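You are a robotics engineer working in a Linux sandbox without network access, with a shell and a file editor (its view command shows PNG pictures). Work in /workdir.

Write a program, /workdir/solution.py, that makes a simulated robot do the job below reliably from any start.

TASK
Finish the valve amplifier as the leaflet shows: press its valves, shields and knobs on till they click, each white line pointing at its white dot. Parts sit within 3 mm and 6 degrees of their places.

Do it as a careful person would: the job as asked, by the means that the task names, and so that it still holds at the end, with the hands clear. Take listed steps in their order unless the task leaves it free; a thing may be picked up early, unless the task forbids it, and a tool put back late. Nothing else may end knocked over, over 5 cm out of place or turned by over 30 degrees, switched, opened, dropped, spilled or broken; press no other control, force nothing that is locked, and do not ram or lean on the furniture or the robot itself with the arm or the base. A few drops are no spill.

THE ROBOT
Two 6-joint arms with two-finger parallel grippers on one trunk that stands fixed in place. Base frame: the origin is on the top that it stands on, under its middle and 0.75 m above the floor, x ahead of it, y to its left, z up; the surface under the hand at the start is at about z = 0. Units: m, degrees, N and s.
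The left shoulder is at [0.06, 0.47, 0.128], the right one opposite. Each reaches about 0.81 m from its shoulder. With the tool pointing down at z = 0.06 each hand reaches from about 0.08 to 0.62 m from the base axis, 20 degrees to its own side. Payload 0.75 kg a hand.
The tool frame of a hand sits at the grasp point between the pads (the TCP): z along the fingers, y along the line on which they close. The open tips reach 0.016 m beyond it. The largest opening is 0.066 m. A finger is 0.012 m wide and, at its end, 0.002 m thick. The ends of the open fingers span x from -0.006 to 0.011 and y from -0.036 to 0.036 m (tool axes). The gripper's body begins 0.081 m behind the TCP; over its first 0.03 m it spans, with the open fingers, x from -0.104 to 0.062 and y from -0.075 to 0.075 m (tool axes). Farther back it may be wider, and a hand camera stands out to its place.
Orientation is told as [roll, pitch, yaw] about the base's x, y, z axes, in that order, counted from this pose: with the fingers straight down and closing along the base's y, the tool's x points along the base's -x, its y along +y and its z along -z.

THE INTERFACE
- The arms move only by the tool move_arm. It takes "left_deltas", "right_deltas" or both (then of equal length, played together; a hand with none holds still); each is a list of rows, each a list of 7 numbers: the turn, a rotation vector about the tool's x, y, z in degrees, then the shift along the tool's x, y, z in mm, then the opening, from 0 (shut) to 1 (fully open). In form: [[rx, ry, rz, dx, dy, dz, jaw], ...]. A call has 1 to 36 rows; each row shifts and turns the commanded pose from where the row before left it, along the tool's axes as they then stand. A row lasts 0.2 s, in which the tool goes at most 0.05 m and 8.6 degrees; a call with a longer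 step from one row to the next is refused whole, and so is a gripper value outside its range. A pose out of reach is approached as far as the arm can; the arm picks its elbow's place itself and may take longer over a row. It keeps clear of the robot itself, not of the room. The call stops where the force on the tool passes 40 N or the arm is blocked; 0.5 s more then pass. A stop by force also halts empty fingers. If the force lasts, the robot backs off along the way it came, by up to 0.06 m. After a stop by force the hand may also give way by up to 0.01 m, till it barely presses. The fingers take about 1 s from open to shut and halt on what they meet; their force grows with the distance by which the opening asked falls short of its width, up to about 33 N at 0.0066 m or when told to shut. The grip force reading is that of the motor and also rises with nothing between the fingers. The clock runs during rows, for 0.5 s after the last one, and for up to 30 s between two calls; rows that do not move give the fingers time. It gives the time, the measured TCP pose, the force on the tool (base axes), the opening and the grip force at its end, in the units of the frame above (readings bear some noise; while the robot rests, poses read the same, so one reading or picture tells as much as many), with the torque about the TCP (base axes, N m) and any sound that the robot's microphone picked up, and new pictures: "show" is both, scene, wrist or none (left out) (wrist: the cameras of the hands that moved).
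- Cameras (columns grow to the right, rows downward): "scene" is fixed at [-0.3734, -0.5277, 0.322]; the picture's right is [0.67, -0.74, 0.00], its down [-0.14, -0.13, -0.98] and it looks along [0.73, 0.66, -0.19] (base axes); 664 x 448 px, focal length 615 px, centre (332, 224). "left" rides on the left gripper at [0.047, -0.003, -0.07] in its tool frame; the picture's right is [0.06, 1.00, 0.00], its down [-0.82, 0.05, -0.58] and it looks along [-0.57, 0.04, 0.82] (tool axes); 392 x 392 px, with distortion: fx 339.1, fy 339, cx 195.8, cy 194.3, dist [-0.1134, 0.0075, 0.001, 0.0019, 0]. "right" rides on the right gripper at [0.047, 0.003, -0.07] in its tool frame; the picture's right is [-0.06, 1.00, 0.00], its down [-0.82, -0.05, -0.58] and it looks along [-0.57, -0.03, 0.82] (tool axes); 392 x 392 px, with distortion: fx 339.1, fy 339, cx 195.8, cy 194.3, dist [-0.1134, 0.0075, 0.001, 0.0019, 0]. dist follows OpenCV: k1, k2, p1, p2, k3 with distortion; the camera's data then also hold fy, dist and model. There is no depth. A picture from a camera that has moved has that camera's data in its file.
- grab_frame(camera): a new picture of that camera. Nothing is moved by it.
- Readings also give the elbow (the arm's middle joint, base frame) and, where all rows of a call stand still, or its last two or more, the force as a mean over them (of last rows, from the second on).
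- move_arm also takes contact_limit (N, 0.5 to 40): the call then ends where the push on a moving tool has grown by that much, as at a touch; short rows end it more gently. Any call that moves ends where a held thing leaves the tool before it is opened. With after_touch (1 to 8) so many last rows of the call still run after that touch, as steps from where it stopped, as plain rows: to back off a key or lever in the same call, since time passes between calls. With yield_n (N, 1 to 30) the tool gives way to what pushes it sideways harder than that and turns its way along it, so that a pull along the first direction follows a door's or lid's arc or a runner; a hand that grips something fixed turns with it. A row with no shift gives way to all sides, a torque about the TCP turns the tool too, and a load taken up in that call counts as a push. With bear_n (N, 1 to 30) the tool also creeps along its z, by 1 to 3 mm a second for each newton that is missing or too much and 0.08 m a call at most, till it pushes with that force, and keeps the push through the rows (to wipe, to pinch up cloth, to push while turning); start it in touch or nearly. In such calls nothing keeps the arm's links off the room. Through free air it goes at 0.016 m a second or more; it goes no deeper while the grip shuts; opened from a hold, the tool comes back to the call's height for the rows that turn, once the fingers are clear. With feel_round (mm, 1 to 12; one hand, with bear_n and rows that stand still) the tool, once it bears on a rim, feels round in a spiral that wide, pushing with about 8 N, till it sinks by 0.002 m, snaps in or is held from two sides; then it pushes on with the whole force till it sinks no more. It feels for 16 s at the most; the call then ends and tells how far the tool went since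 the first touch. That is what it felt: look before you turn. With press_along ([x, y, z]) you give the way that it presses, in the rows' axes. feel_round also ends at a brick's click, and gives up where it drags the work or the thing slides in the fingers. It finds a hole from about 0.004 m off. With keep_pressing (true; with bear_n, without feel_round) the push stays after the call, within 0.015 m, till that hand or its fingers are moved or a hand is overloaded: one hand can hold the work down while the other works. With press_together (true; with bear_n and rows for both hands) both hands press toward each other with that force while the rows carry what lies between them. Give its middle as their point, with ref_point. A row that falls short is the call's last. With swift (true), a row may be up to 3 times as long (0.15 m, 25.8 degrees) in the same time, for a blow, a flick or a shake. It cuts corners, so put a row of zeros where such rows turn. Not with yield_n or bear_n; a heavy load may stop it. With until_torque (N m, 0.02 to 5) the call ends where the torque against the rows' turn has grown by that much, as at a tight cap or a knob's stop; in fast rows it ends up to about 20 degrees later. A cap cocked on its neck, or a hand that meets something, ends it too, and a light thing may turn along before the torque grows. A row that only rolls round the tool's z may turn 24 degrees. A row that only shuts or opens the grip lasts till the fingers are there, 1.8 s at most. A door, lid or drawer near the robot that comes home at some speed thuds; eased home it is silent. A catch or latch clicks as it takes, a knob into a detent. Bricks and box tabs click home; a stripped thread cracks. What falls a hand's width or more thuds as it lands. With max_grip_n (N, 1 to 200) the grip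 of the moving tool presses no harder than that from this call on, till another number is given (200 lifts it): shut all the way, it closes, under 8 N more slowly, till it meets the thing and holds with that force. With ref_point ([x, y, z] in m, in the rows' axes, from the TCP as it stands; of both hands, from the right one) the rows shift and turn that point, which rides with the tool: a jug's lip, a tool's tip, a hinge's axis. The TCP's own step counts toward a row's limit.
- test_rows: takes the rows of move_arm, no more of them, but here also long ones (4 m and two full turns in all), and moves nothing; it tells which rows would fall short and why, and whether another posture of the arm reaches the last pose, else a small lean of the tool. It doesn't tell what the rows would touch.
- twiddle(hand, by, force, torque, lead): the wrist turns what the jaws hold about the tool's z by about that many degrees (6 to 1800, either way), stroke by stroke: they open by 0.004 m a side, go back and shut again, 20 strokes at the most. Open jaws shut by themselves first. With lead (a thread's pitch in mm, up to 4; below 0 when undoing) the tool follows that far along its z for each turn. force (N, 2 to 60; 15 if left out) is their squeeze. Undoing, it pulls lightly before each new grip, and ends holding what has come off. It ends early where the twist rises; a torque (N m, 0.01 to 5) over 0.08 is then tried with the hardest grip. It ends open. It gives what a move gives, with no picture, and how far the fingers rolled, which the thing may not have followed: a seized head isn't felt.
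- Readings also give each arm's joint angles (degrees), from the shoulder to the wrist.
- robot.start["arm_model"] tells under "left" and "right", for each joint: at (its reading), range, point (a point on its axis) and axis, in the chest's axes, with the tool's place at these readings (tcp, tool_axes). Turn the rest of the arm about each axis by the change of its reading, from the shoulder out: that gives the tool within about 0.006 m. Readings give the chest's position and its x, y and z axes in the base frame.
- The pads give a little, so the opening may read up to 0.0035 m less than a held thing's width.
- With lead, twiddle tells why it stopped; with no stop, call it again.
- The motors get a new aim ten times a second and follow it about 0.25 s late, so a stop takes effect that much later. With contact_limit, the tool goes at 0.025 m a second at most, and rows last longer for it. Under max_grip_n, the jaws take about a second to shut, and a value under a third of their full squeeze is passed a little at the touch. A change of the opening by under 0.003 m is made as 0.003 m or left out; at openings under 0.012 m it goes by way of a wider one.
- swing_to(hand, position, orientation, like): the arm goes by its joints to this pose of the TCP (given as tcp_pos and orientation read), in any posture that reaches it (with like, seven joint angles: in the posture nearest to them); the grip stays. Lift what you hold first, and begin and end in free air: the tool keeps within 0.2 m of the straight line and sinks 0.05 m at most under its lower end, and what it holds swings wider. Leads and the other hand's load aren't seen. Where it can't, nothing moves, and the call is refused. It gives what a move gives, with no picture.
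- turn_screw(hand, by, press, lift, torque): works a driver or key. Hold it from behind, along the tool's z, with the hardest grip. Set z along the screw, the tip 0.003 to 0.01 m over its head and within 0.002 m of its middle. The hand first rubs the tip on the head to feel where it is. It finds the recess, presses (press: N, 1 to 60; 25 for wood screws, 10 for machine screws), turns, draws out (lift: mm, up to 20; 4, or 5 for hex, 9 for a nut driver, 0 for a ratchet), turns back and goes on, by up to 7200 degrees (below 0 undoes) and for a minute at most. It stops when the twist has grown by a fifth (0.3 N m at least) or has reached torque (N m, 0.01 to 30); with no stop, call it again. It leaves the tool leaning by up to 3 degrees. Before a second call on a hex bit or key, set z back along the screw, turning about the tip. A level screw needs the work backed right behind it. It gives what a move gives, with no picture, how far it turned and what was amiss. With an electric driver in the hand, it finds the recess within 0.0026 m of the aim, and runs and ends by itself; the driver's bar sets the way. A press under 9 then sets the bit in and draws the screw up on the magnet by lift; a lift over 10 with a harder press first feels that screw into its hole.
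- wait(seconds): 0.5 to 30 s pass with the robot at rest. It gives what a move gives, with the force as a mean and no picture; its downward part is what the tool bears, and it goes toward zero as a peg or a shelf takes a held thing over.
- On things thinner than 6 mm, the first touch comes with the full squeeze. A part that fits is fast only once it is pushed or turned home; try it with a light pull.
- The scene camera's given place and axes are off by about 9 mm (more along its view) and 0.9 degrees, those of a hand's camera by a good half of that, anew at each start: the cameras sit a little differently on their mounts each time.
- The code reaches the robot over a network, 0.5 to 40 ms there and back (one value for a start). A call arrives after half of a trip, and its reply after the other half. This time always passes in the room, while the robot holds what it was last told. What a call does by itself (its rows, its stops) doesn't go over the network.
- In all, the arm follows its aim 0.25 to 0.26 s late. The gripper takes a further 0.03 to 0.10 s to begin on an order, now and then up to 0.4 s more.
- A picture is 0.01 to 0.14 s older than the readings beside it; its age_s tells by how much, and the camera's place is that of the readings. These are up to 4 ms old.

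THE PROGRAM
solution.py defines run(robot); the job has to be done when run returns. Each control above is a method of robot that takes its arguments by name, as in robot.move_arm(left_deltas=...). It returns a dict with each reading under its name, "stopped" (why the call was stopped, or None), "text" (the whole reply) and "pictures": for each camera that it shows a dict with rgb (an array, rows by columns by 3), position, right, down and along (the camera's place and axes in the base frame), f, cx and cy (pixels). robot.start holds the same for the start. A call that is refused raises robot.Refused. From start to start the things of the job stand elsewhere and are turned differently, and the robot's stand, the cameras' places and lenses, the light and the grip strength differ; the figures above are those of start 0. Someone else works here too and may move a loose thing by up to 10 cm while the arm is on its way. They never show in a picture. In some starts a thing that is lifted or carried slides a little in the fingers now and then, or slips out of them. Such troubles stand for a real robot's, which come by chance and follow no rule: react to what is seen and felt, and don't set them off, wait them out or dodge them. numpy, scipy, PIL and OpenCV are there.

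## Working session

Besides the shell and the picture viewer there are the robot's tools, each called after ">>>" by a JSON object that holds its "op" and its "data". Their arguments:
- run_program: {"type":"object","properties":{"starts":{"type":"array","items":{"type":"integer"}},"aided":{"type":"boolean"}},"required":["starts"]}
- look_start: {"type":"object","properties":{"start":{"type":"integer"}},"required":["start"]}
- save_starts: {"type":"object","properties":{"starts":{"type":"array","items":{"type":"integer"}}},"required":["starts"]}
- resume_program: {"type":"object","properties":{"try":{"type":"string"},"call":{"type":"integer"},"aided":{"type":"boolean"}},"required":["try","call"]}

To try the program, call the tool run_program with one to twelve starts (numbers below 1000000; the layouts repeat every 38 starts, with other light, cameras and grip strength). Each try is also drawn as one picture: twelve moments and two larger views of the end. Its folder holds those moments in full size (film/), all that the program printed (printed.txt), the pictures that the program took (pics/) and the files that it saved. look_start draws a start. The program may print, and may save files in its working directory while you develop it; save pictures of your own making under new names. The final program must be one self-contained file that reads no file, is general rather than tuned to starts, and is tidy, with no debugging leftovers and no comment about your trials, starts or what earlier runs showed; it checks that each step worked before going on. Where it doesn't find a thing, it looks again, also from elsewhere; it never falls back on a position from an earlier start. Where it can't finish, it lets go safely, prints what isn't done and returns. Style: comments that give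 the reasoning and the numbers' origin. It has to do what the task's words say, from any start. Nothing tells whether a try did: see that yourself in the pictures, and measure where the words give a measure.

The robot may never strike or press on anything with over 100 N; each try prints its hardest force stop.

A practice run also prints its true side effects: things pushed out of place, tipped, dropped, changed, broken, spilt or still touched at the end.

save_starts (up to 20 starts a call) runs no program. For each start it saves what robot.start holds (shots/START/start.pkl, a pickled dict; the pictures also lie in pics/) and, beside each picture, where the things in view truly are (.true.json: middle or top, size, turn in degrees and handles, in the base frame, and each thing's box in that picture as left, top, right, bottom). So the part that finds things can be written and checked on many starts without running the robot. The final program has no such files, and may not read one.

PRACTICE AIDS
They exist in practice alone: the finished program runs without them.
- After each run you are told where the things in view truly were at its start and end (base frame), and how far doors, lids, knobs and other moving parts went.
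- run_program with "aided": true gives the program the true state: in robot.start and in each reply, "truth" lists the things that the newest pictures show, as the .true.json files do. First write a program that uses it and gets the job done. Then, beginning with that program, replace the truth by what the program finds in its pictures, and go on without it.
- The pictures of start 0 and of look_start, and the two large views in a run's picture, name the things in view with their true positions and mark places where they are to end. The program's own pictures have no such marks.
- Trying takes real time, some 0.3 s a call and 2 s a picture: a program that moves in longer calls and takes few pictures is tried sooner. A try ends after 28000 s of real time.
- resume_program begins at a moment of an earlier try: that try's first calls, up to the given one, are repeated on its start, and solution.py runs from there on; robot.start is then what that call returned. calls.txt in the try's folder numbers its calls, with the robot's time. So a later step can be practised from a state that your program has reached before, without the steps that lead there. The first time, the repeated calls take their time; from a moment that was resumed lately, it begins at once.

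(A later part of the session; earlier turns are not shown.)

```bash
cd /workdir; cat src/e_plan.py; diff src_040/e_plan.py src/e_plan.py
```

```text
# --------------------------------------------------------------------------- how to hold a part and where to put it

ROLLS = np.arange(0, 360, 15) * DEG
PAD_MIDDLE = 2 * MM
MOVE_COST = 3.0
# The pads spring back by up to 1.8 mm each, so it takes more of a gap than that to let go.
RELEASE_GAP = 2.5 * MM


def grip_poses(grips):
    """The tool's pose in the part's frame for grips (height on the axis that is pinched, how far beyond the
    TCP that is, the tool's angle from the axis, its roll about the axis, the fingers' gap before they shut)."""
    height, beyond, pitch, roll, _ = np.moveaxis(grips, -1, 0)
    R = turns(UP, roll) @ turns(EY, pitch + np.pi)
    return Pose(R, height[..., None] * UP - PAD_MIDDLE * R[..., 0] - beyond[..., None] * R[..., 2])


def grip_width(kind, grips):
    return 2 * MM * kind.body[np.minimum(np.searchsorted(kind.body[:, 1], grips[..., 0] / MM), len(kind.body) - 1), 2]


def grip_spans(kind, grips, least=0.0):
    """The fingers' openings when shut and when open, with at least a given gap."""
    return grip_width(kind, grips)[..., None] + np.maximum(grips[..., 4:], least) * [0, 2]


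def finger_points(tools, openings):
    return placed(tools, fingers(0) + openings[..., None, None] * (fingers(1) - fingers(0)))


def holding_cost(kind, grips):
    """How poor grips are in themselves: infinite where the hand would be in the part's way."""
    height, beyond, pitch, _, gap = np.moveaxis(grips, -1, 0)
    tools, body = grip_poses(grips), Stack(Pose(), kind.body)
    free = body.distance(finger_points(tools, grip_width(kind, grips))).min(-1) > -1.8 * MM
    free &= (body.distance(placed(tools, HAND_BALLS[:, :3])) - HAND_BALLS[:, 3]).min(-1) > 1 * MM
    low, high, price = np.transpose(kind.holds) * [[MM], [MM], [1]]
    held = height[..., None] + kind.length / 2
    cost = np.where((held >= low - 1e-6) & (held <= high + 1e-6), price, np.inf).min(-1)
    # Near the tips the pads are narrow, so a part is held by little there, above all if it lies across them.
    cost = cost + (0.15 + np.sin(pitch) ** 2) * (np.maximum(beyond - 4 * MM, 0) / (5 * MM)) ** 2 + cramped(gap)
    return np.where(free & (beyond > -6 * MM) & (beyond < 13 * MM) & (gap < 10 * MM), cost, np.inf)


def unseen_cost(kind, grips, mount):
    """For fitting, the hand's camera has to show the white line: within its field, not at too flat an angle
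    and, on a valve, from in front, where an error of the valve's place doesn't look like a turn."""
    if kind is SHIELD:
        return 0
    cameras = grip_poses(grips) @ mount
    sight = unit(cameras.p - kind.line.mean(0))
    outside = np.maximum(np.arccos(-np.sum(sight * cameras.R[..., 2], -1)) - 24 * DEG, 0) / (2.5 * DEG)
    facing = sight @ kind.line_faces
    flat = np.maximum(0.7 - facing, 0) / 0.2 if kind is KNOB else np.maximum(0.25 - facing, 0) / 0.07
    aside = wrapped(grips[..., 3] - np.pi) / (40 * DEG) * (kind in VALVES)
    return np.minimum(outside ** 2 + flat ** 2 + aside ** 2, 8)


def cramped(clearance):
    """Places are known to about 1 mm, and the hand keeps to its way about as well."""
    return (np.maximum(5 * MM - clearance, 0) / (2.5 * MM)) ** 2 + (np.maximum(2.5 * MM - clearance, 0) / MM) ** 2


def way_out(tools):
    """The way up that doesn't take the fingers toward what lies between them."""
    closing = tools.R[..., 1]
    return unit(UP - closing[..., 2:] * closing)


def reach_cost(arm, solids, tools, rise):
    """How awkward an array of tool poses are for an arm to get into and to rise out of."""
    q, high = arm.solve(tools), arm.solve(tools.shifted(way_out(tools) * rise))
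    spare = np.minimum(range_left(q), range_left(high))
    tilt = np.arccos(-tools.R[..., 2, 2].clip(-1, 1))
    # With the elbow bent by under 50 degrees, the hand's height scatters by 3 mm in place of 1.
    # An arm that works at the end of a joint's range is imprecise too.
    cost = (tilt / (38 * DEG)) ** 2 + (np.maximum(55 * DEG - q[..., 2], 0) / (9 * DEG)) ** 2
    cost += (np.maximum(9 * DEG - spare, 0) / (6 * DEG)) ** 2
    # Plans stay short of the hard limits, since a part never sits in the hand quite as planned.
    cost += (np.maximum(4 * DEG - spare, 0) / (0.7 * DEG)) ** 2 + (np.maximum(tilt - 67 * DEG, 0) / (2 * DEG)) ** 2
    cost += (np.maximum(np.abs(q[..., 3]) - 90 * DEG, 0) / (30 * DEG)) ** 2
    for barred in arm.barred:
        cost += 20 * (np.abs(q - barred).max(-1) < 12 * DEG)
    cost[(spare < 0.5 * DEG) | (tilt > 76 * DEG) | (np.abs(q - high).max(-1) > 40 * DEG)] = np.inf
    usable = cost < np.inf
    if usable.any():
        q, tools = q[usable], tools[usable]
        forearm = along(tools.p - HAND * tools.R[:, :, 2], arm.elbow(q), 8)
        clearance = np.minimum(room(solids, forearm, radii=LINK_RADIUS).min(0), own_room(arm, q, tools))
        cost[usable] += np.where(clearance > -5 * MM, cramped(clearance), np.inf)
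    return cost


def hand_room(solids, tools, spans):
    """The room that the hand has in a list of poses, with its fingers at either end of their span, and on
    its way out of them, till it is above the amplifier's deck."""
    least = room(solids, finger_points(tools, spans[:, 0]), 5 * MM).min(-1)
    for rise in np.array([0, 20, 40, 60]) * MM:
        poses = tools.shifted(way_out(tools) * rise)
        least = np.minimum(least, room(solids, finger_points(poses, spans[:, 1]), 5 * MM).min(-1))
        if rise < 30 * MM:
            least = np.minimum(least, room(solids, placed(poses, HAND_BALLS[:, :3]), 40 * MM, HAND_BALLS[:, 3]).min(-1))
    return least


class Place:
    """Somewhere to take a part from or to put it. `entry` is how far it has to be lowered after it first
    meets something; `onward` is, for each roll about its axis, the cost of what would be left to do."""

    def __init__(self, pose, entry=0.0, final=False):
        self.pose, self.entry, self.final = pose, entry, final
        self.onward = np.zeros(len(ROLLS))

    def rolled(self):
        return self.pose @ Pose(turns(UP, ROLLS), np.zeros((len(ROLLS), 3)))

    def costs(self, arms, solids, tools, spans):
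        """The cost of an array of tool poses for each arm, and the room that they have."""
        cost = np.array([reach_cost(arm, solids, tools, self.entry + 25 * MM) for arm in arms])
        usable = cost.min(0) < np.inf
        clearance = np.full(usable.shape, -np.inf)
        if usable.any():
            clearance[usable] = hand_room(solids, tools[usable], np.broadcast_to(spans, (*usable.shape, 2))[usable])
        return cost * (2 if self.final else 1) + cramped(clearance), clearance


Plan = namedtuple("Plan", "cost room part arm grip place")


def grip_grid(kind):
    """A kind's usable grips, by rolls and all else, and what each costs in itself."""
    heights = [h for low, high, _ in kind.holds for h in np.linspace(low, high, 2 + int((high - low) / 14))]
    # A knob is so low that only the very tips can take it.
    grips = np.array([(h * MM - kind.length / 2, beyond * MM, pitch * DEG, 0, 4 * MM) for h in heights
                      for beyond in ((9, 12) if kind is KNOB else (2, 9)) for pitch in range(-130, 131, 10)])
    cost = holding_cost(kind, grips)
    return grips[cost < np.inf] + ROLLS[:, None, None] * np.eye(5)[3], cost[cost < np.inf]


def plan_move(arms, solids, part, goal, stops, rng):
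    """The first move of the cheapest way to bring a part to its goal, if need be with stops where it is put
    down and taken anew, or by the other hand."""
    kind, here = part.kind, Place(part.pose, 25 * MM)
    grips, holding = grip_grid(kind)
    tools, spans = grip_poses(grips), grip_spans(kind, grips)

    def table(place):
        """Costs by the part's roll at the place, by arm, and by grip."""
        cost = place.costs(arms, solids, place.pose @ tools, spans)[0]
        return np.array([np.roll(cost, -k, axis=1) for k in range(len(ROLLS))])

    def unseen(grips, place):
        return unseen_cost(kind, grips, arms[0].mount()) if place.final else 0

    places = [goal] + stops
    tables = [table(place) + unseen(grips, place) for place in places]
    for stop in stops:
        stop.onward = np.full(len(ROLLS), np.inf)
    for _ in range(3):
        ahead = np.min([(costs + place.onward[:, None, None, None]).min(0) for place, costs in zip(places, tables)], 0)
        for stop, costs in zip(stops, tables[1:]):
            stop.onward = (costs + ahead + holding).min(axis=(1, 2, 3)) + MOVE_COST

    # Only a part that stands upright keeps its roll when the fingers shut.
    direct = kind is SHIELD or (part.lined and part.upright())
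    first, options = table(here)[0] + holding, []
    for place, costs in list(zip(places, tables))[0 if direct else 1:]:
        total = first + costs + place.onward[:, None, None, None]
        for side, arm in enumerate(arms):
            roll, *index = np.unravel_index(total[:, side].argmin(), total[:, side].shape)
            options.append((total[:, side].min(), len(options), arm, grips[tuple(index)], place, roll))

    def polished(cost, _, arm, grip, place, roll):
        """Tight spots lie between the grid's steps."""
        for size in (1, 1, 0.7, 0.5, 0.3):
            tried = grip + rng.normal(0, size, (120, 5)) * [3 * MM, 3 * MM, 6 * DEG, 7 * DEG, 1.5 * MM]
            tried[0] = grip
            held = grip_poses(tried)
            taking, room_here = here.costs([arm], solids, part.pose @ held, grip_spans(kind, tried))
            putting, room_there = place.costs([arm], solids, place.rolled()[roll] @ held,
                                              grip_spans(kind, tried, RELEASE_GAP))
            total = taking[0] + putting[0] + holding_cost(kind, tried) + unseen(tried, place) + place.onward[roll]
            best = total.argmin()
            grip = tried[best]
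        return Plan(total[best], min(room_here[best], room_there[best], grip[4]), part, arm, grip, place)

    plans = [polished(*option) for option in sorted(options)[:4] if option[0] < np.inf]
    return min(plans, key=lambda plan: plan.cost, default=Plan(np.inf, -np.inf, part, None, None, None))


def best_grip(arms, solids, part, grips, spans, own_costs=0):
    """The arm and the one of some grips that best suit a part which is to stay where it is."""
    costs = Place(part.pose, final=True).costs(arms, solids, part.pose @ grip_poses(grips), spans)[0] + own_costs
    if costs.min() > 40:
        raise Setback(f"the hand can't get at a {part.kind.name}")
    side, *index = np.unravel_index(costs.argmin(), costs.shape)
    return arms[side], grips[tuple(index)]


def goal_place(amp, kind, index):
    """A valve's base sits on its socket, a shield on the deck, a knob 1.3 mm above it."""
    if kind is KNOB:
        xy, foot, line, entry = SHAFTS[index], DECK + 1.3 * MM, SHAFT_DOT, 12.5 * MM
    elif kind is SHIELD:
        xy, foot, line, entry = SOCKETS[index], DECK - 0.7 * MM, EX, 70 * MM
    else:
        xy, foot, line, entry = SOCKETS[index], SOCKET_TOP - 13 * MM, SOCKET_DOT, 13 * MM
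    goal = Place(amp @ Pose(axes_from(UP, line), np.r_[xy, foot + kind.length / 2]), entry, final=True)
    if kind is not SHIELD:
        goal.onward[1:] = np.inf
    return goal


def free_holes(scene, part):
    """A valve can stand only in a hole of its board."""
    others = [other.solid() for other in scene.parts if other is not part]
    poses = [scene.valve_board @ Pose(p=np.r_[hole, FOAM_TOP - 13 * MM + part.kind.length / 2]) for hole in HOLES]
    return [Place(pose, 13 * MM) for pose in poses if room(others, pose @ part.kind.skin).min() > 4 * MM]


def level_places(scene, part, standing, bare, rng, count=7):
    """Free places where a part can stand, on the table or the knobs' board, or lie on the table."""
    kind, solids, places = part.kind, scene.solids(part), []
    for _ in range(400):
        axis = UP if standing else heading(rng.uniform(0, 7))
        floor = rng.choice([0, 8 * MM]) if standing else 0
        middle = np.r_[rng.uniform([0.14, -0.33], [0.46, 0.33]) + scene.amp.p[:2] * [0, 1], floor]
        # All round it the ground is level and nothing stands near.
        around = middle + heading(ROLLS) * (kind.radius + 8 * MM)
        around = np.vstack([around + (axis - axis * UP) * kind.length * end for end in (-0.5, 0, 0.5)])
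        level = np.abs(room(solids, around + UP * 12 * MM) - 12 * MM).max() < 0.5 * MM
        if level and (floor or bare(around)):
            height = kind.length / 2 if standing else kind.radius
            places.append(Place(Pose(axes_from(axis, EX), middle + UP * height)))
        if len(places) == count:
            break
    return places
55c55,56
<     flat = np.maximum(0.25 - sight @ kind.line_faces, 0) / 0.07
---
>     facing = sight @ kind.line_faces
>     flat = np.maximum(0.7 - facing, 0) / 0.2 if kind is KNOB else np.maximum(0.25 - facing, 0) / 0.07
76,77c77,79
<     # A stretched arm is imprecise, and so is one that works at the end of a joint's range.
<     cost = (tilt / (38 * DEG)) ** 2 + (np.maximum(47 * DEG - q[..., 2], 0) / (9 * DEG)) ** 2
---
>     # With the elbow bent by under 50 degrees, the hand's height scatters by 3 mm in place of 1.
>     # An arm that works at the end of a joint's range is imprecise too.
>     cost = (tilt / (38 * DEG)) ** 2 + (np.maximum(55 * DEG - q[..., 2], 0) / (9 * DEG)) ** 2
```

```bash
cd /workdir; cat x_dev.py | head -150; cat lg.py; ls runs | tail -20; cat mk.sh
```

```text
import sys,pickle,time,traceback,resource
np.set_printoptions(precision=2,suppress=True,linewidth=200)
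NAMES={'short valve':'short valve','tall valve':'tall valve','shield':'valve shield','knob':'pointer knob'}
class Dev(Job):
    def __init__(s,robot):
        super().__init__(robot);s.V=[];s.L=[];s.T={};s.G=None;s.tag='cal';s.t0=time.process_time();s.truth=[];s.acc=[];s.nset=0
        look=s.driver.look
        def mylook(arm):
            v=look(arm);v.n=len(s.V);s.truth=s.driver.reply.get('truth',[])
            for t in s.truth:
                if t['name']=='valve amplifier': s.T['amp']=t
                if t['name'] in('valve amplifier','valve board','knob board','amplifier leaflet'):
                    u=s.U.setdefault(t['name'],t)
                    if np.linalg.norm(np.subtract(u['centre'],t['centre']))>.0025 or abs(u['yaw']-t['yaw'])>1.5: s.P('  MOVED',t['name'],np.subtract(t['centre'],u['centre'])/MM,t['yaw']-u['yaw']);s.U[t['name']]=t
            s.V.append(dict(side=v.arm.side,q=v.q,width=v.width,tag=s.tag,t=s.driver.reply['clock'],truth=[t for t in s.truth if t['name'] in NAMES.values() or 'board' in t['name'] or t['name']=='valve amplifier'],part=s.part and s.part.kind.name,held=s.part and (s.held.R,s.held.p),
                 parts=[(p.kind.name,p.pose.R,p.pose.p) for p in s.scene.parts],
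                 pic=dict(jpg=cv2.imencode('.jpg',v.rgb,[1,97,cv2.IMWRITE_JPEG_SAMPLING_FACTOR,cv2.IMWRITE_JPEG_SAMPLING_FACTOR_444])[1],f=v.focal[0],fy=v.focal[1],cx=v.centre[0],cy=v.centre[1],dist=v.dist)))
            return v
        s.driver.look=mylook;s.M=[];follow=s.driver.follow;s.f=open('log.txt','w')
        def myfollow(arm,path,**o):
            q0=s.driver.joints(arm);t0=s.driver.reply['clock'];ok=False
            try: follow(arm,path,**o);ok=True
            finally: s.M.append(dict(side=arm.side,q0=q0,path=np.array(path),trim=arm.trim.copy(),q1=s.driver.joints(arm),ok=ok,t0=t0,t1=s.driver.reply['clock'],who=sys._getframe(1).f_code.co_name,who2=sys._getframe(2).f_code.co_name,F=s.load(arm),held=s.part is not None,w=s.driver.width(arm)))
        s.driver.follow=myfollow;send=s.driver.send;receive=s.driver.receive
        def mysend(arm,*a,**o):
            try: send(arm,*a,**o)
            except Stopped as e:
                s.P('  STOP',[f.name for f in traceback.extract_stack()[-7:-1] if f.name not in('follow','myfollow','play')],str(e)[:110],(s.driver.joints(arm)/DEG).round(),arm.in_step);raise
        s.driver.send=mysend
        def myreceive(r):
            receive(r);h=r.get('heard')
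            if h:
                s.acc.append('<%s>'%h)
                if str(h)!='snap': s.P('  HEARD',h)
        s.driver.receive=myreceive;s.U={};tc=s.driver.take_command;s.tc=[]
        def mytc(arm):
            a=s.driver.tool(arm);t=s.driver.reply['clock'];tc(arm);d=a.gap(s.driver.tool(arm))[0]/MM;s.tc.append((d,s.driver.reply['clock']-t,arm.in_step))
            if d>3 or not arm.in_step: s.P('  RESYNC %.1f'%d,arm.in_step)
        s.driver.take_command=mytc
    def load(s,arm): return np.array(s.driver.reply.get(arm.side+'_mean force',s.driver.reply[arm.side+'_ft_force']))
    def P(s,*a): print('%4.0f %3d'%(s.driver.reply['clock'],len(s.V)),*a,flush=True,file=s.f)
    def cmp(s,kind,pose,line=True):
        T=[t for t in s.truth if t['name']==NAMES[kind.name]]
        if not T or s.G is None: return ''
        t=min(T,key=lambda t:np.linalg.norm(s.G@np.array(t['centre'])-pose.p));o='e%.1f,%.1f,%.1f t%.0f/%d'%(*((pose.p-s.G@np.array(t['centre']))/MM),np.arccos(pose.R[2,2].clip(-1,1))/DEG,t['tilt'])
        if line and t['tilt']<15 and kind is not SHIELD: o+=' y%.1f'%(wrapped(yaw_of(pose)-yaw_of(s.G)-(t['yaw']-(135 if kind is KNOB else 90))*DEG)/DEG)
        return o
    def hl(s,tag):
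        s.tag=tag;v=s.driver.look(s.arm);return '[%s w%.1f %s]'%(tag,v.width/MM,s.cmp(s.part.kind,v.tool@s.held))
    def calibrate_arms(s):
        super().calibrate_arms();t=s.T.get('amp');s.P('cal',s.scene.amp.p,'cpu %.0f'%(time.process_time()-s.t0))
        if t: s.G=s.scene.amp@flat_pose(*t['centre'][:2],t['yaw']*DEG).inv()
    def survey(s):
        s.tag='survey';super().survey();sc=s.scene;s.P('survey',[int(bool(x)) for x in(sc.leaflet,sc.valve_board,sc.knob_board)],' '.join('%s%.0f:%.2f'%(p.kind.name[:3],np.arccos(p.pose.R[2,2].clip(-1,1))/DEG,p.quality) for p in sc.parts if not p.fitted),'MISSING' if sc.missing() else '','cpu %.0f'%(time.process_time()-s.t0))
    def search(s,*a):
        s.tag='search';s.P('search');super().search(*a);s.P('searched',[k.name for k in s.scene.missing()])
    def examine(s,part,*a):
        tag=s.tag;s.tag='examine';n=len(s.V);r=super().examine(part,*a);s.tag=tag
        s.P('examine',part.kind.name,(part.pose.p/MM).round(),'n',len(s.V)-n,'q%.2f f%.0f'%(part.quality,getattr(part,'margin',0)),'l%.2f'%part.line[1] if getattr(part,'line',None) else '',s.cmp(part.kind,part.pose),'' if r else 'GONE');return r
    def press(s,tool):
        super().press(tool);s.acc.append('d%s'%((s.driver.tool(s.arm).p-tool.p)/MM).round(1))
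        if s.part: s.acc.append(s.hl('pressed'))
    def push_home(s,part):
        s.acc=[];h=np.nan
        try: h=super().push_home(part);return h
        finally: s.tag='pushed';s.driver.look(s.arm);s.P('   push',part.kind.name,s.arm.side,' '.join(s.acc),'h%.1f'%(h/MM),s.cmp(part.kind,part.pose));s.acc=[]
    def grasp(s,*a):
        s.tag='closed';super().grasp(*a);s.acc.append('[closed w%.1f %s]'%(s.sight.view.width/MM,s.cmp(s.part.kind,s.sight.view.tool@s.held)))
    def take(s,*a):
        s.tag='pre';s.acc=[]
        try: super().take(*a)
        finally: s.P('  ',' '.join(s.acc))
    def watch(s,line):
        s.tag='line' if line else 'hover';r=super().watch(line)
        if not line: s.acc.append('[hover %s]'%s.cmp(s.part.kind,s.driver.tool(s.arm)@s.held,False))
        return r
    def follow_amp(s):
        s.tag='amp';a=s.scene.amp;super().follow_amp()
        if a is not s.scene.amp: s.P('AMP SHIFT',np.array(a.gap(s.scene.amp))/[MM,DEG])
    def follow_board(s):
        s.tag='board';a=s.scene.valve_board;super().follow_board();b=s.scene.valve_board;t=[t for t in s.truth if t['name']=='valve board']
        s.P('board',(b.p-a.p)[:2]/MM,'e',(b.p-s.G@np.array(t[0]['centre']))[:2]/MM if t and s.G else '')
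    def line_miss(s,k):
        s.tag='knob';s.acc=[];m=super().line_miss(k);s.P('knob miss %.1f'%(m/DEG),*s.acc,s.cmp(KNOB,k.pose));s.acc=[];return m
    def release(s,*a):
        if s.tag!='pressed': s.acc.append(s.hl('down'))
        super().release(*a)
    def put(s,place,*a):
        part=s.part;s.acc=[];s.tag='put';n=s.driver.snaps
        try: super().put(place,*a)
        finally: s.P('  ',' '.join(s.acc));s.acc=[]
        s.tag='after';s.driver.look(s.arm);s.P('  put',s.cmp(part.kind,part.pose,place.final),'CLICKED' if s.driver.snaps>n else '')
    def note(s,w,*a):
        if w=='plan':
            p=a[0];g=p.grip
            s.P('plan',p.part.kind.name,'NONE' if g is None else '%s c%.1f r%.1f h%.0f b%.0f p%.0f roll%.0f g%.1f > %s %s'%(p.arm.side,p.cost,p.room/MM,(g[0]+p.part.kind.length/2)/MM,g[1]/MM,g[2]/DEG,g[3]/DEG,g[4]/MM,'GOAL' if p.place.final else 'UP' if p.place.pose.R[2,2]>.9 else 'LIE',(p.place.pose.p/MM).round()),'cpu %.0f'%(time.process_time()-s.t0))
        elif w=='pre': s.acc.append('pre%.2f'%a[0])
        elif w=='low': s.acc.append('%.0f:%.1f'%(a[0]/MM,a[1]/MM))
        elif w=='press': s.acc.append('F%d:%.0f'%(a[0],s.load(s.arm)[2]))
        elif w=='line': s.acc.append('[L%.1f c%.2f %s]'%(a[1]/DEG,a[2],s.cmp(s.part.kind,a[0].tool@s.held)))
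        elif w=='slid': s.acc.append('SLID%s,%.0f'%(((s.held.p-a[0].p)/MM).round(1),s.held.gap(a[0])[1]/DEG))
        elif w=='knob': s.acc+=['%.1f/%.2f'%(x/DEG,c) for x,c in a[0][1:]]
        elif w=='amp': s.P('amp',np.array(a[0])/[MM,DEG] if a[0] else 'UNSEEN')
        else:
            s.P(w,*a);s.nset+=1
            if not isinstance(a[0],Setback): s.P('Traceback',traceback.format_exc()[-700:])
            if s.nset>7 or s.driver.reply['clock']>5500: raise RuntimeError('too many setbacks')
    def dump(s):
        sc=s.scene;f=lambda p:p and (p.R,p.p)
        pickle.dump(dict(arms={a.side:dict(a.__dict__,command=None,nominal_mount=f(a.nominal_mount)) for a in s.arms},amp=f(sc.amp),G=f(s.G),V=s.V,M=s.M,flats=[f(p) for p in(sc.valve_board,sc.knob_board,sc.leaflet)]),open('log.pkl','wb'))
def run(robot):
    j=Dev(robot)
    try: j.work()
    except Exception: j.P(traceback.format_exc()[-700:])
    j.finish();j.P('END',len(j.to_do()),'sync',np.mean(j.tc,0),np.max(j.tc,0));j.dump();print('END fitted',len(j.scene.fitted()),'cpu %.0f'%(time.process_time()-j.t0),'MB',resource.getrusage(0).ru_maxrss//1024)
exec(open('dat.py').read())
KN={k.name:k for k in SH.values()}
def logs(run): return {int(f.split('start')[1].split('/')[0]):f for f in sorted(glob.glob('runs/%03d_start*/log.pkl'%run))}
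def log(f):
    D=pickle.load(open(f,'rb'));arms=aload(D['arms']);sc=Scene(arms.values());P=lambda x:x and Pose(*x)
    sc.amp=P(D['amp']);sc.valve_board,sc.knob_board,sc.leaflet=map(P,D['flats']);sc.clutter=[];sc.surveyed=True;G=P(D['G']);V=[]
    for n,d in enumerate(D['V']):
        v=View(arms[d['side']],d['q'],dict(d['pic'],rgb=cv2.imdecode(d['pic']['jpg'],1)),d['width']);v.n=n+1;v.tag=d['tag'];v.kind=KN.get(d['part']);v.held=P(d['held']);v.truth=d['truth'];v.G=G
        v.parts=[]
        for k,R,p in d['parts']: q=Part(KN[k],p,R[:,2]);q.pose=Pose(R,p);v.parts.append(q)
        V.append(v)
    return arms,sc,V
def draw(v,kind,pose,sc=1):
    im=cv2.resize(np.clip(255*(v.rgb/255)**.7,0,255).astype(np.uint8),None,fx=sc,fy=sc,interpolation=cv2.INTER_CUBIC);eye=unit(v.camera.p-pose.p);F=kind.frames(pose.R[None,:,2],eye[None])[0]
    k=int(round(np.arcsin(np.clip(F[:,2]@eye,-1,1))/(5*DEG)))+18;uv=(v.project(kind.lines.mean(1)@F.T+pose.p)+.5)*sc-.5
    for w,l in zip(kind.weights[k],uv):
        if w: cv2.circle(im,tuple((l*16).astype(int)),20,(0,255,0),-1,cv2.LINE_AA,4)
    if kind is not SHIELD:
        for l in (v.project(pose@kind.line[::2])+.5)*sc-.5: cv2.circle(im,tuple((l*16).astype(int)),20,(0,120,255),-1,cv2.LINE_AA,4)
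    cv2.putText(im,str(v.n),(4,14),0,.5,(255,255,0),1);return im
def tr(v,kind,pose):
    T=[t for t in v.truth if SH.get(t['name']) is kind]
    if not T: return None
    t=min(T,key=lambda t:np.linalg.norm(v.G@np.array(t['centre'])-pose.p));return v.G@np.array(t['centre']),t['tilt'],yaw_of(v.G)+(t['yaw']-(135 if kind is KNOB else 90))*DEG
040_start137
040_start146
040_start150
040_start160
040_start184
041_start116
042_start116
042_start128
042_start131
042_start141
042_start142
042_start153
042_start154
042_start162
043_start117
043_start118
043_start119
043_start121
043_start170
043_start192
cat src/*.py x_dev.py > solution.py; python3 -c "import solution"
```

```bash
cd /workdir; grep -n -i "plan\|setback\|inject" runs/043_start192/log.txt | cut -c1-220 | tail -60
```

```text
7: 501  71 plan short valve left c9.1 r2.5 h24 b9 p50 roll281 g5.5 > UP [332. 234.  45.] cpu 77
13: 584  81 plan short valve left c0.1 r5.3 h38 b-3 p-5 roll182 g8.0 > GOAL [390.  24.  86.] cpu 82
20: 691  96 plan short valve left c10.3 r4.2 h52 b6 p89 roll91 g4.8 > LIE [144. 318.  15.] cpu 103
27: 811 110 plan short valve left c6.2 r4.4 h40 b6 p47 roll303 g5.1 > UP [261. 236.  45.] cpu 114
33: 893 120 plan short valve left c0.0 r5.0 h51 b4 p0 roll179 g5.3 > GOAL [340.  24.  86.] cpu 121
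40:1014 135 plan tall valve left c19.6 r2.8 h5 b10 p-91 roll178 g2.8 > LIE [419. 288.  15.] cpu 156
47:1160 151 plan tall valve left c6.0 r4.6 h43 b6 p45 roll90 g6.9 > UP [262. 298.  58.] cpu 178
53:1261 161 plan tall valve left c0.0 r5.5 h54 b1 p0 roll180 g5.5 > GOAL [289.  23.  99.] cpu 185
60:1392 180 plan tall valve left c6.4 r4.8 h41 b5 p41 roll270 g6.4 > UP [261. 236.  58.] cpu 205
66:1476 190 plan tall valve left c0.2 r5.5 h81 b4 p-7 roll175 g5.9 > GOAL [240.  23.  99.] cpu 211
72:1568 201 plan shield right c0.5 r4.5 h63 b0 p-15 roll202 g7.4 > GOAL [340.  24.  88.] cpu 219
79:1716 212 plan shield right c4.2 r4.2 h60 b6 p40 roll163 g4.8 > GOAL [390.  24.  88.] cpu 225
86:1848 223 plan knob right c142.3 r4.2 h12 b13 p-51 roll0 g5.1 > LIE [ 206. -283.   12.] cpu 242
92:1944 233 plan knob left c8.0 r4.0 h12 b12 p-40 roll315 g4.0 > UP [411. 163.   9.] cpu 251
98:2060 243 plan knob left c0.2 r4.7 h12 b9 p1 roll30 g6.5 > GOAL [376.  82.  61.] cpu 258
100:2082 245 INJECT 17
108:2200 265 plan knob right c21.7 r3.5 h9 b12 p90 roll316 g4.6 > LIE [ 157. -148.   12.] cpu 273
114:2291 275 plan knob right c31.2 r3.8 h11 b12 p-49 roll88 g5.0 > UP [ 185. -227.    9.] cpu 284
120:2378 285 plan knob right c14.6 r2.1 h12 b13 p-31 roll68 g4.5 > UP [177. 153.   9.] cpu 295
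126:2485 295 plan knob left c0.4 r4.7 h12 b9 p9 roll18 g4.8 > GOAL [314.  82.  61.] cpu 302
128:2510 297 INJECT 10
136:2621 316 plan knob right c9.9 r3.5 h11 b12 p41 roll90 g7.8 > UP [ 408. -160.    9.] cpu 317
142:2720 326 plan knob right c2.1 r4.3 h12 b11 p10 roll225 g5.1 > GOAL [252.  81.  61.] cpu 321
144:2748 328 INJECT -18
146:2748 328 SETBACK a knob has slid so that it can't be brought to its place
153:2835 342 plan knob right c2.0 r4.5 h12 b10 p10 roll225 g4.5 > GOAL [252.  81.  61.] cpu 326
155:2868 344 INJECT -18
157:2868 344 SETBACK a knob has slid so that it can't be brought to its place
164:2939 358 plan knob right c2.2 r4.7 h11 b11 p10 roll225 g4.7 > GOAL [252.  81.  61.] cpu 332
166:2965 360 INJECT -18
168:2965 360 SETBACK a knob has slid so that it can't be brought to its place
175:3046 374 plan knob right c2.1 r4.5 h11 b11 p10 roll226 g5.2 > GOAL [252.  81.  61.] cpu 336
177:3080 376 INJECT -18
179:3080 376 SETBACK a knob has slid so that it can't be brought to its place
186:3162 390 plan knob right c2.1 r4.3 h12 b11 p10 roll226 g4.9 > GOAL [252.  81.  61.] cpu 343
188:3196 392 INJECT -18
190:3196 392 SETBACK a knob has slid so that it can't be brought to its place
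197:3269 406 plan knob right c2.1 r4.4 h12 b11 p10 roll226 g5.2 > GOAL [252.  81.  61.] cpu 348
199:3292 408 INJECT -18
201:3292 408 SETBACK a knob has slid so that it can't be brought to its place
208:3367 422 plan knob right c2.1 r4.0 h12 b10 p10 roll225 g4.4 > GOAL [252.  81.  61.] cpu 353
210:3396 424 INJECT -18
212:3396 424 SETBACK a knob has slid so that it can't be brought to its place
219:3474 438 plan knob right c2.1 r4.0 h11 b11 p10 roll225 g5.3 > GOAL [252.  81.  61.] cpu 359
221:3501 440 INJECT -18
223:3501 440 SETBACK a knob has slid so that it can't be brought to its place
225:<run_path>.Setback: a knob has slid so that it can't be brought to its place
234:    self.note("SETBACK", trouble)
237:    if s.nset>7 or s.driver.reply['clock']>5500: raise RuntimeError('too many setbacks')
239:RuntimeError: too many setbacks
```

```bash
cd /workdir; export OMP_NUM_THREADS=1 OPENBLAS_NUM_THREADS=1; sh mk.sh; sed -n 84,140p runs/043_start192/log.txt | cut -c1-200 | grep -v "^ *[0-9]* *[0-9]*    " ; head -30 dat.py; cat t77.py | head -30
```

```text
1818 219 amp [0.29 0.  ]
1848 223 examine knob [ 284. -146.   16.] n 4 q0.31 f130 l0.60 e-1.7,-0.1,-0.9 t0/0 y-1.8 
1848 223 plan knob right c142.3 r4.2 h12 b13 p-51 roll0 g5.1 > LIE [ 206. -283.   12.] cpu 242
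1914 228   put e-6.3,2.7,0.7 t90/88 
1924 229 amp [0.29 0.07]
1944 233 examine knob [ 263. -198.   16.] n 4 q0.33 f162 l0.52 e-2.1,0.1,-1.0 t0/0 y0.6 
1944 233 plan knob left c8.0 r4.0 h12 b12 p-40 roll315 g4.0 > UP [411. 163.   9.] cpu 251
2023 238   put e-1.1,-0.2,0.0 t0/0 
2030 239 amp [0.12 0.04]
2060 243 examine knob [412. 162.   9.] n 4 q0.30 f100 l0.62 e0.2,-1.2,-0.2 t0/0 y-0.2 
2060 243 plan knob left c0.2 r4.7 h12 b9 p1 roll30 g6.5 > GOAL [376.  82.  61.] cpu 258
2082 245 INJECT 17
2108 249   put e0.0,-1.0,0.0 t0/0 y-2.0 CLICKED
2114 250 amp [0.19 0.07]
2125 253 knob miss 18.7 18.6/0.97 18.8/0.77 18.7/1.01 e0.0,-1.0,0.0 t0/0 y-19.0
2178 261 knob miss 0.9 1.2/0.95 0.6/0.95 0.8/0.75 e0.0,-1.0,0.0 t0/0 y-1.0
2200 265 examine knob [ 198. -163.   11.] n 4 q0.31 f143  e-2.2,0.6,-0.5 t89/88 
2200 265 plan knob right c21.7 r3.5 h9 b12 p90 roll316 g4.6 > LIE [ 157. -148.   12.] cpu 273
2259 270   put e1.4,0.1,0.7 t90/88 
2268 271 amp [0.18 0.  ]
2291 275 examine knob [ 210. -286.   10.] n 4 q0.30 f111  e-2.4,0.0,-0.9 t87/88 
2291 275 plan knob right c31.2 r3.8 h11 b12 p-49 roll88 g5.0 > UP [ 185. -227.    9.] cpu 284
2348 280   put e-3.6,0.2,0.0 t0/0 
2357 281 amp [0.26 0.04]
2378 285 examine knob [ 186. -227.    8.] n 4 q0.30 f103 l0.59 e-2.7,0.3,-1.0 t0/0 y-1.8 
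2378 285 plan knob right c14.6 r2.1 h12 b13 p-31 roll68 g4.5 > UP [177. 153.   9.] cpu 295
2445 290   put e1.2,1.1,0.0 t0/0 
2453 291 amp [0.3  0.03]
2485 295 examine knob [177. 152.   9.] n 4 q0.31 f113 l0.70 e0.9,-0.1,0.2 t0/0 y-0.3 
2485 295 plan knob left c0.4 r4.7 h12 b9 p9 roll18 g4.8 > GOAL [314.  82.  61.] cpu 302
2510 297 INJECT 10
2536 301   put e0.0,0.0,0.0 t0/0 y1.0 CLICKED
2541 302 amp [0.12 0.01]
2556 305 knob miss 8.8 8.8/0.98 8.9/0.98 8.5/0.61 e0.0,0.0,0.0 t0/0 y-9.0
2599 312 knob miss 0.6 0.7/0.98 -1.2/0.61 0.6/1.06 e0.0,0.0,0.0 t0/0 y-1.0
2621 316 examine knob [ 154. -148.   11.] n 4 q0.33 f131  e-1.9,0.6,-0.3 t88/88 
2621 316 plan knob right c9.9 r3.5 h11 b12 p41 roll90 g7.8 > UP [ 408. -160.    9.] cpu 317
2687 321   put e-1.4,-1.3,0.0 t0/0 
2695 322 amp [0.07 0.04]
exec(open('side.py').read())
FILES={int(f.split('start')[1].split('/')[0]):f for f in sorted(glob.glob('runs/02[23]_start*/data.pkl'))}
def data(s):
    D=pickle.load(open(FILES[s],'rb'));arms=aload(D['arms']);amp=Pose(*D['amp']);V=[]
    if '022_' in FILES[s] or '023_' in FILES[s]:
        for a in arms.values(): a.errors=a.errors+np.eye(17)[8]*0.0007
    for v in D['V']:
        w=vload(arms,v);w.tag=v['tag'];V.append(w)
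    t=[t for t in D['truth'] if t['name']=='valve amplifier'][0]
    G=amp@flat_pose(*t['centre'][:2],t['yaw']*DEG).inv()
    for t in D['truth']+D['P']: t['c']=G@np.array(t['centre']) if 'centre' in t else None
    return arms,amp,V,D['P'],D['truth']
def crop(v,p,half=0.06,n=240):
    z=unit(p-v.camera.p);R=axes_from(z,v.camera.R[:,0]);g=p+square(n,2*half/n)@R.T
    return np.clip(cv2.remap(v.rgb,v.project(g).astype(np.float32),None,cv2.INTER_CUBIC),0,255).astype(np.uint8)
SH={'short valve':SHORT,'tall valve':TALL,'valve shield':SHIELD,'pointer knob':KNOB}
def overlay(v,sh,p,a,half,n=240):
    im=crop(v,p,half,n);R=axes_from(unit(p-v.camera.p),v.camera.R[:,0]);eye=unit(v.camera.p-p);F=sh.frames(a[None],eye[None])[0]
    k=int(round(np.arcsin(np.clip(F[:,2]@eye,-1,1))/(5*DEG)))+18;L=sh.lines@F.T+p;Q=(L-v.camera.p)@R;uv=Q[...,:2]/Q[...,2:]*np.linalg.norm(p-v.camera.p)/(2*half/n)+(n-1)/2
    for w,l in zip(sh.weights[k],uv):
        if w: cv2.circle(im,tuple((l.mean(0)*16).astype(int)),14,(0,255,0),-1,cv2.LINE_AA,4)
    return im
def mosaic(E,grid):
    A=np.array([np.where(e.shows(grid)[...,None],np.exp(sample(e.picture,e.pixels(grid)))-LOGC,np.nan) for e in E if e.shows(grid[::8,::8]).any()])
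    import warnings;warnings.simplefilter('ignore');return np.clip(np.nan_to_num(np.nanmedian(A,0)),0,255).astype(np.uint8)
def scene(s,arms,amp):
    sc=Scene(arms.values());sc.amp=amp;F={**pickle.load(open('flat0.pkl','rb')),**pickle.load(open('flat1.pkl','rb'))}
    sc.valve_board,sc.knob_board,sc.leaflet=(Pose(*F[s,n]) for n in('valve board','knob board','amplifier leaflet'));sc.clutter=[];return sc
def evcrop(e,p,half=0.06,n=200):
    R=axes_from(unit(p-e.camera.p),e.camera.R[:,0]);g=p+square(n,2*half/n)@R.T;m=sample(e.edges,e.pixels(g))
exec(open('lg.py').read())
R=[]
for run in (37,38,42):
  for s,f in logs(run).items():
    D=pickle.load(open(f,'rb'));arms=aload(D['arms'])
    for m in D['M']:
        if m['who2']=='sink' and not m['held']:
            a=arms[m['side']];g=a.tool(m['path'][-1]);h=a.tool(m['q1']);R.append((*(m['q1'][1:3]/DEG),np.linalg.norm((g.p-a.shoulder)[:2]),*((h.p-g.p)/MM)))
R=np.array(R)
for col,edges in ((0,(-30,0,15,25,35,40,45,50,55,70)),(1,(20,40,45,50,55,60,70,90,150)),(2,(0,.35,.45,.5,.55,.6,.64,.68,.8))):
  for lo,hi in zip(edges,edges[1:]):
    m=(R[:,col]>=lo)&(R[:,col]<hi)
    if m.any(): print(col,lo,hi,m.sum(),'sd',R[m,3:].std(0).round(1),'mean z %.1f >3: %.2f'%(R[m,5].mean(),(R[m,5]>3).mean()))
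```

```bash
cd /workdir; cat src/c_world.py
```

```text
# --------------------------------------------------------------------------- the things on the table

def outside_by(*excess):
    """The signed distance to a box, from how far a point exceeds it along each axis."""
    return np.sqrt(sum(np.maximum(over, 0) ** 2 for over in excess)) + np.minimum(np.max(excess, 0), 0)


class Box:
    """A box between two corners, given in mm in some frame."""

    def __init__(self, frame, low, high):
        self.pose, self.half = frame @ Pose(p=np.add(low, high) / 2 * MM), np.subtract(high, low) / 2 * MM

    def distance(self, points):
        return outside_by(*np.moveaxis(np.abs(self.pose.local(points)) - self.half, -1, 0))

    def depth(self, origin, rays):
        """How far along each ray the box is met; infinite where it is missed."""
        ends = [(side * self.half - self.pose.local(origin)) / (rays @ self.pose.R + 1e-12) for side in (-1, 1)]
        near, far = np.minimum(*ends).max(-1), np.maximum(*ends).min(-1)
        return np.where((near < far) & (near > 0), near, np.inf)


class Stack:
    """Cylinders (from height, to height, radius), given in mm, round the z axis of some frame."""

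    def __init__(self, frame, cylinders):
        self.pose, self.cylinders = frame, np.array(cylinders) * MM

    def distance(self, points):
        x, y, z = np.moveaxis(self.pose.local(points), -1, 0)
        out = np.sqrt(x * x + y * y)
        return np.min([outside_by(out - r, np.maximum(low - z, z - high)) for low, high, r in self.cylinders], axis=0)


class Heap:
    """Things that are no part of the job, as the cells of a grid that they fill."""

    CELL = 12 * MM

    def __init__(self, corner, filled):
        filled = np.pad(filled, ((0, 0), (0, 0), (0, 20)))
        self.corner = corner
        self.gaps = (ndimage.distance_transform_edt(~filled) - ndimage.distance_transform_edt(filled)) * self.CELL

    def distance(self, points):
        indices = (points - self.corner).reshape(-1, 3).T / self.CELL
        return ndimage.map_coordinates(self.gaps, indices, order=1, mode="nearest").reshape(points.shape[:-1])


class Scene:
    """What is known to stand on the table. Until the survey has shown better, everything far ahead counts
    as taken, and so does everything up to the height of the transformers and of standing valves."""

    def __init__(self, arms):
        # The trunk and the arms' feet, as large as test_rows shows them to be.
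        self.robot = [Stack(Pose(), [(0, 600, 80)])]
        self.robot += [Stack(flat_pose(*arm.shoulder[:2], 0), [(0, 85, 122), (0, 160, 70)]) for arm in arms]
        self.clutter = [Box(Pose(), (-900, -900, 0), (900, 900, 125)), Box(Pose(), (460, -900, 0), (900, 900, 300))]
        self.heaps, self.surveyed = [], False
        self.amp = self.valve_board = self.knob_board = self.leaflet = None
        self.parts = []

    def boxes(self):
        """The amplifier's case and transformers, and the two boards."""
        boxes = []
        if self.amp:
            boxes += [Box(self.amp, (-100, -90, 0), (100, 90, 50))]
            boxes += [Box(self.amp, (x - 5.5, -92, 0), (x + 5.5, 92, 52)) for x in (-105.5, 105.5)]
            boxes += [Box(self.amp, (x - 33, 42, 0), (x + 33, 83, 102)) for x in (-52, 52)]
        if self.valve_board:
            boxes += [Box(self.valve_board, (-62.5, -72.5, 0), (62.5, 72.5, 8)),
                      Box(self.valve_board, (-56, -65.5, 0), (56, 65.5, 23))]
        if self.knob_board:
            boxes += [Box(self.knob_board, (-65, -80, 0), (65, 80, 8))]
        if self.leaflet:
            boxes += [Box(self.leaflet @ Pose(turn(EX * -30 * DEG), (0, -98 * MM, 0)), (-210, 0, 0), (210, 150, 306))]
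        return boxes

    def posts(self):
        """The amplifier's sockets and shafts."""
        places = [(xy, 15.5) for xy in SOCKETS] + [(xy, 3) for xy in SHAFTS] if self.amp else []
        return [Stack(self.amp @ flat_pose(*xy, 0), [(50, 64.5, radius)]) for xy, radius in places]

    def missing(self):
        return [kind for kind in (*VALVES, SHIELD, KNOB) if sum(part.kind is kind for part in self.parts) < kind.wanted]

    def loose(self, kind):
        return [part for part in self.parts if part.kind is kind and not part.fitted]

    def fitted(self):
        return [part for part in self.parts if part.fitted]

    def on_amp(self, part):
        return np.all(np.abs(self.amp.local(part.pose.p)[:2]) < [111 * MM, 92 * MM])

    def fence(self):
        """Beyond the surveyed part of the table, other things count as standing everywhere."""
        self.clutter = [Box(Pose(), (640, -900, 0), (900, 900, 900))]
        for sign in (1, -1):
            edge = max([sign * self.amp.p[1] + 0.46] + [sign * part.pose.p[1] + 0.07 for part in self.parts]) / MM
            near, far = sorted([sign * edge, sign * 1000])
            self.clutter += [Box(Pose(), (-900, near, 0), (900, far, 80)), Box(Pose(), (430, near, 0), (900, far, 300))]

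    def things(self, without=None):
        return self.boxes() + self.posts() + [part.solid() for part in self.parts if part is not without]

    def solids(self, without=None):
        """All that the arms have to keep clear of."""
        unknown = self.heaps if self.surveyed else [Box(Pose(), (-900, -900, 0), (900, 900, 105))]
        return self.robot + self.clutter + unknown + self.things(without)


def room(solids, points, ample=60 * MM, radii=0):
    """The distance of each point or ball from the table and from the nearest solid, true up to what is ample.
    A heap may be cloth that lies right against a part, so to be in one counts only as a tight squeeze."""
    middle = points.reshape(-1, 3).mean(0)
    reach = np.linalg.norm(points - middle, axis=-1).max() + ample
    least = points[..., 2] - radii
    for solid in solids:
        if solid.distance(middle) < reach:
            gap = solid.distance(points) - radii
            least = np.minimum(least, np.maximum(gap, 2 * MM + gap / 15) if isinstance(solid, Heap) else gap)
    return least


# --------------------------------------------------------------------------- keeping clear

# A finger's cross-section as the other hand's camera shows it, in mm and tool axes: z, least and
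# greatest x, and how far its inner and outer faces lie outside half the opening.
FINGER = np.array([(-70, -21, 19, 6.5, 28), (-48, -28, 28, 5, 28), (-38, -25, 21, 4.5, 26.5),
                   (-20, -18, 16, 3, 18.5), (0, -9, 12, 1, 9), (16, -3, 8, 0, 2.5)]) * MM
# Balls (x, y, z, radius) round the rail, the two cameras and the wrist.
HAND_BALLS = np.array([(x, y, -87, 20) for x in (-10, 12) for y in range(-60, 61, 20)]
                      + [(47, 0, -80, 16), (-48, 0, -116, 30), (-74, 0, -118, 32), (-98, 0, -112, 32),
                         (-8, 0, -128, 42), (-8, 0, -164, 46), (-8, 0, -200, 46)]) * MM
LINK_RADIUS = 42 * MM
TRANSIT_ROOM = 15 * MM


def finger_skin():
    """Points on the finger that lies toward +y, at no opening; denser toward the tip."""
    points = []
    for z in np.array([16, 13, 9, 4, -2, -9, -17, -26, -37, -48, -60]) * MM:
        least, most, inner, outer = (np.interp(z, FINGER[:, 0], column) for column in FINGER[:, 1:].T)
        points += [(x, y, z) for x in np.linspace(least, most, 3 + int((most - least) / (11 * MM)))
                   for y in (inner, outer)]
        points += [(x, (inner + outer) / 2, z) for x in (least, most) if z < 0]
    return np.array(points)


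FINGER_SKIN = finger_skin()


def fingers(opening):
    one = FINGER_SKIN + EY * opening / 2
    return np.vstack([one, one * [1, -1, 1]])


def hand_balls(opening, load=np.zeros((0, 4))):
    """The whole hand with its load as balls in the tool frame; the fingers' have no radius."""
    return np.vstack([np.c_[fingers(opening), np.zeros(2 * len(FINGER_SKIN))], HAND_BALLS, load])


def along(a, b, count):
    return np.linspace(a, b, count)


def own_room(arm, q, tools):
    """The room between the hand's body and the upper arm, for arrays of postures and their tool poses."""
    points = placed(tools, HAND_BALLS[:, :3]) - arm.shoulder
    link = (arm.elbow(q) - arm.shoulder)[..., None, :]
    share = np.clip(np.sum(points * link, -1, keepdims=True) / (UPPER_ARM @ UPPER_ARM), 0, 1)
    return (np.linalg.norm(points - share * link, axis=-1) - HAND_BALLS[:, 3]).min(-1) - LINK_RADIUS - 8 * MM


def arm_rooms(solids, arm, q, balls):
    """The room that the hand and forearm have in a posture: from the arm's own links, the table and each solid."""
    elbow, wrist, tool = arm.links(q, arm.errors)
    forearm, front = along(elbow, wrist, 7), HAND_BALLS[:-3]
    own = np.linalg.norm((tool @ front[:, :3])[:, None] - forearm[:-1], axis=-1).min(1) - front[:, 3]
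    points, radii = np.vstack([tool @ balls[:, :3], forearm]), np.r_[balls[:, 3], [LINK_RADIUS] * 7]
    gaps = np.array([points[:, 2]] + [solid.distance(points) for solid in solids]) - radii
    return np.r_[own.min() - 0.6 * LINK_RADIUS, own_room(arm, q, tool), gaps.min(1)]


def arm_solids(arm, q):
    """An arm as the other one has to avoid it."""
    elbow, wrist, tool = arm.links(q, arm.errors)
    links = [Stack(Pose(axes_from(b - a, EX), a), [(-45, 345, 45)]) for a, b in ((arm.shoulder, elbow), (elbow, wrist))]
    return links + [Box(tool, (-45, -62, -80), (65, 62, 18)), Box(tool, (-130, -80, -245), (65, 80, -65))]


def find_route(solids, arm, start, goal, balls, rng):
    """Postures that lead from one to another in free air: straight if that is clear, else by way of
    raised ones. None if there is no such way."""
    ends = np.array([arm_rooms(solids, arm, q, balls) for q in (start, goal)])
    tips = [arm.tool(q).p for q in (start, goal)]

    def clear(a, b):
        for q in along(a, b, 2 + int(np.abs(b - a).max() / (3 * DEG)))[1:]:
            # From something that an end is itself close to, the room needed grows with the distance gone.
            gone = np.linalg.norm(arm.tool(q).p - tips, axis=1, keepdims=True)
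            if np.any(arm_rooms(solids, arm, q, balls) < np.minimum((ends + 0.2 * gone - 2 * MM).min(0), TRANSIT_ROOM)):
                return False
        return True

    def raised(q, spread):
        """The hand rises as it is, or the whole arm does from the shoulder."""
        if rng.random() < 0.5:
            step = np.r_[rng.normal(0, 8 * spread, 3), rng.normal([0, 0, 2 * spread], spread)]
            return arm.solve(arm.tool(q).nudged(step))
        return np.clip(q + rng.normal([0, -8 * spread, 0, 0, 0, 0], 3 * spread), *(JOINT_RANGE + [DEG, -DEG]).T)

    if clear(start, goal):
        return [goal]
    for attempt in range(400):
        spread = 15 * MM + 0.15 * MM * attempt
        vias = [raised(q, spread) for q in ([(start + goal) / 2], [start, goal], [start], [goal])[attempt % 4]]
        if all(arm.reach(arm.tool(q)) is not None for q in vias):
            if all(clear(a, b) for a, b in zip([start] + vias, vias + [goal])):
                return vias + [goal]
    return None


def viewpoints(solids, arm, start, target, distances, slants, merit, rng):
    """Yields postures that show a target from the given range of distances and of angles off the
    vertical, best first by merit(directions to the eye, postures) less the joints' travel."""
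    slant = rng.uniform(*slants, (2500, 1)) * DEG
    directions = np.sin(slant) * heading(rng.uniform(0, 7, len(slant))) + np.cos(slant) * UP
    eyes = target + directions * rng.uniform(*distances, slant.shape)
    postures = arm.solve(aimed(arm, eyes, target, rng.uniform(0, 7, len(slant))))
    usable = (range_left(postures) > 3 * DEG) & (np.abs(postures[:, 3]) < 115 * DEG)
    postures, directions = postures[usable], directions[usable]
    balls = hand_balls(FULL_OPENING)
    for q in postures[np.argsort(0.06 * np.abs(postures - start).max(1) - merit(directions, postures))]:
        if arm_rooms(solids, arm, q, balls).min() > TRANSIT_ROOM:
            yield q
```

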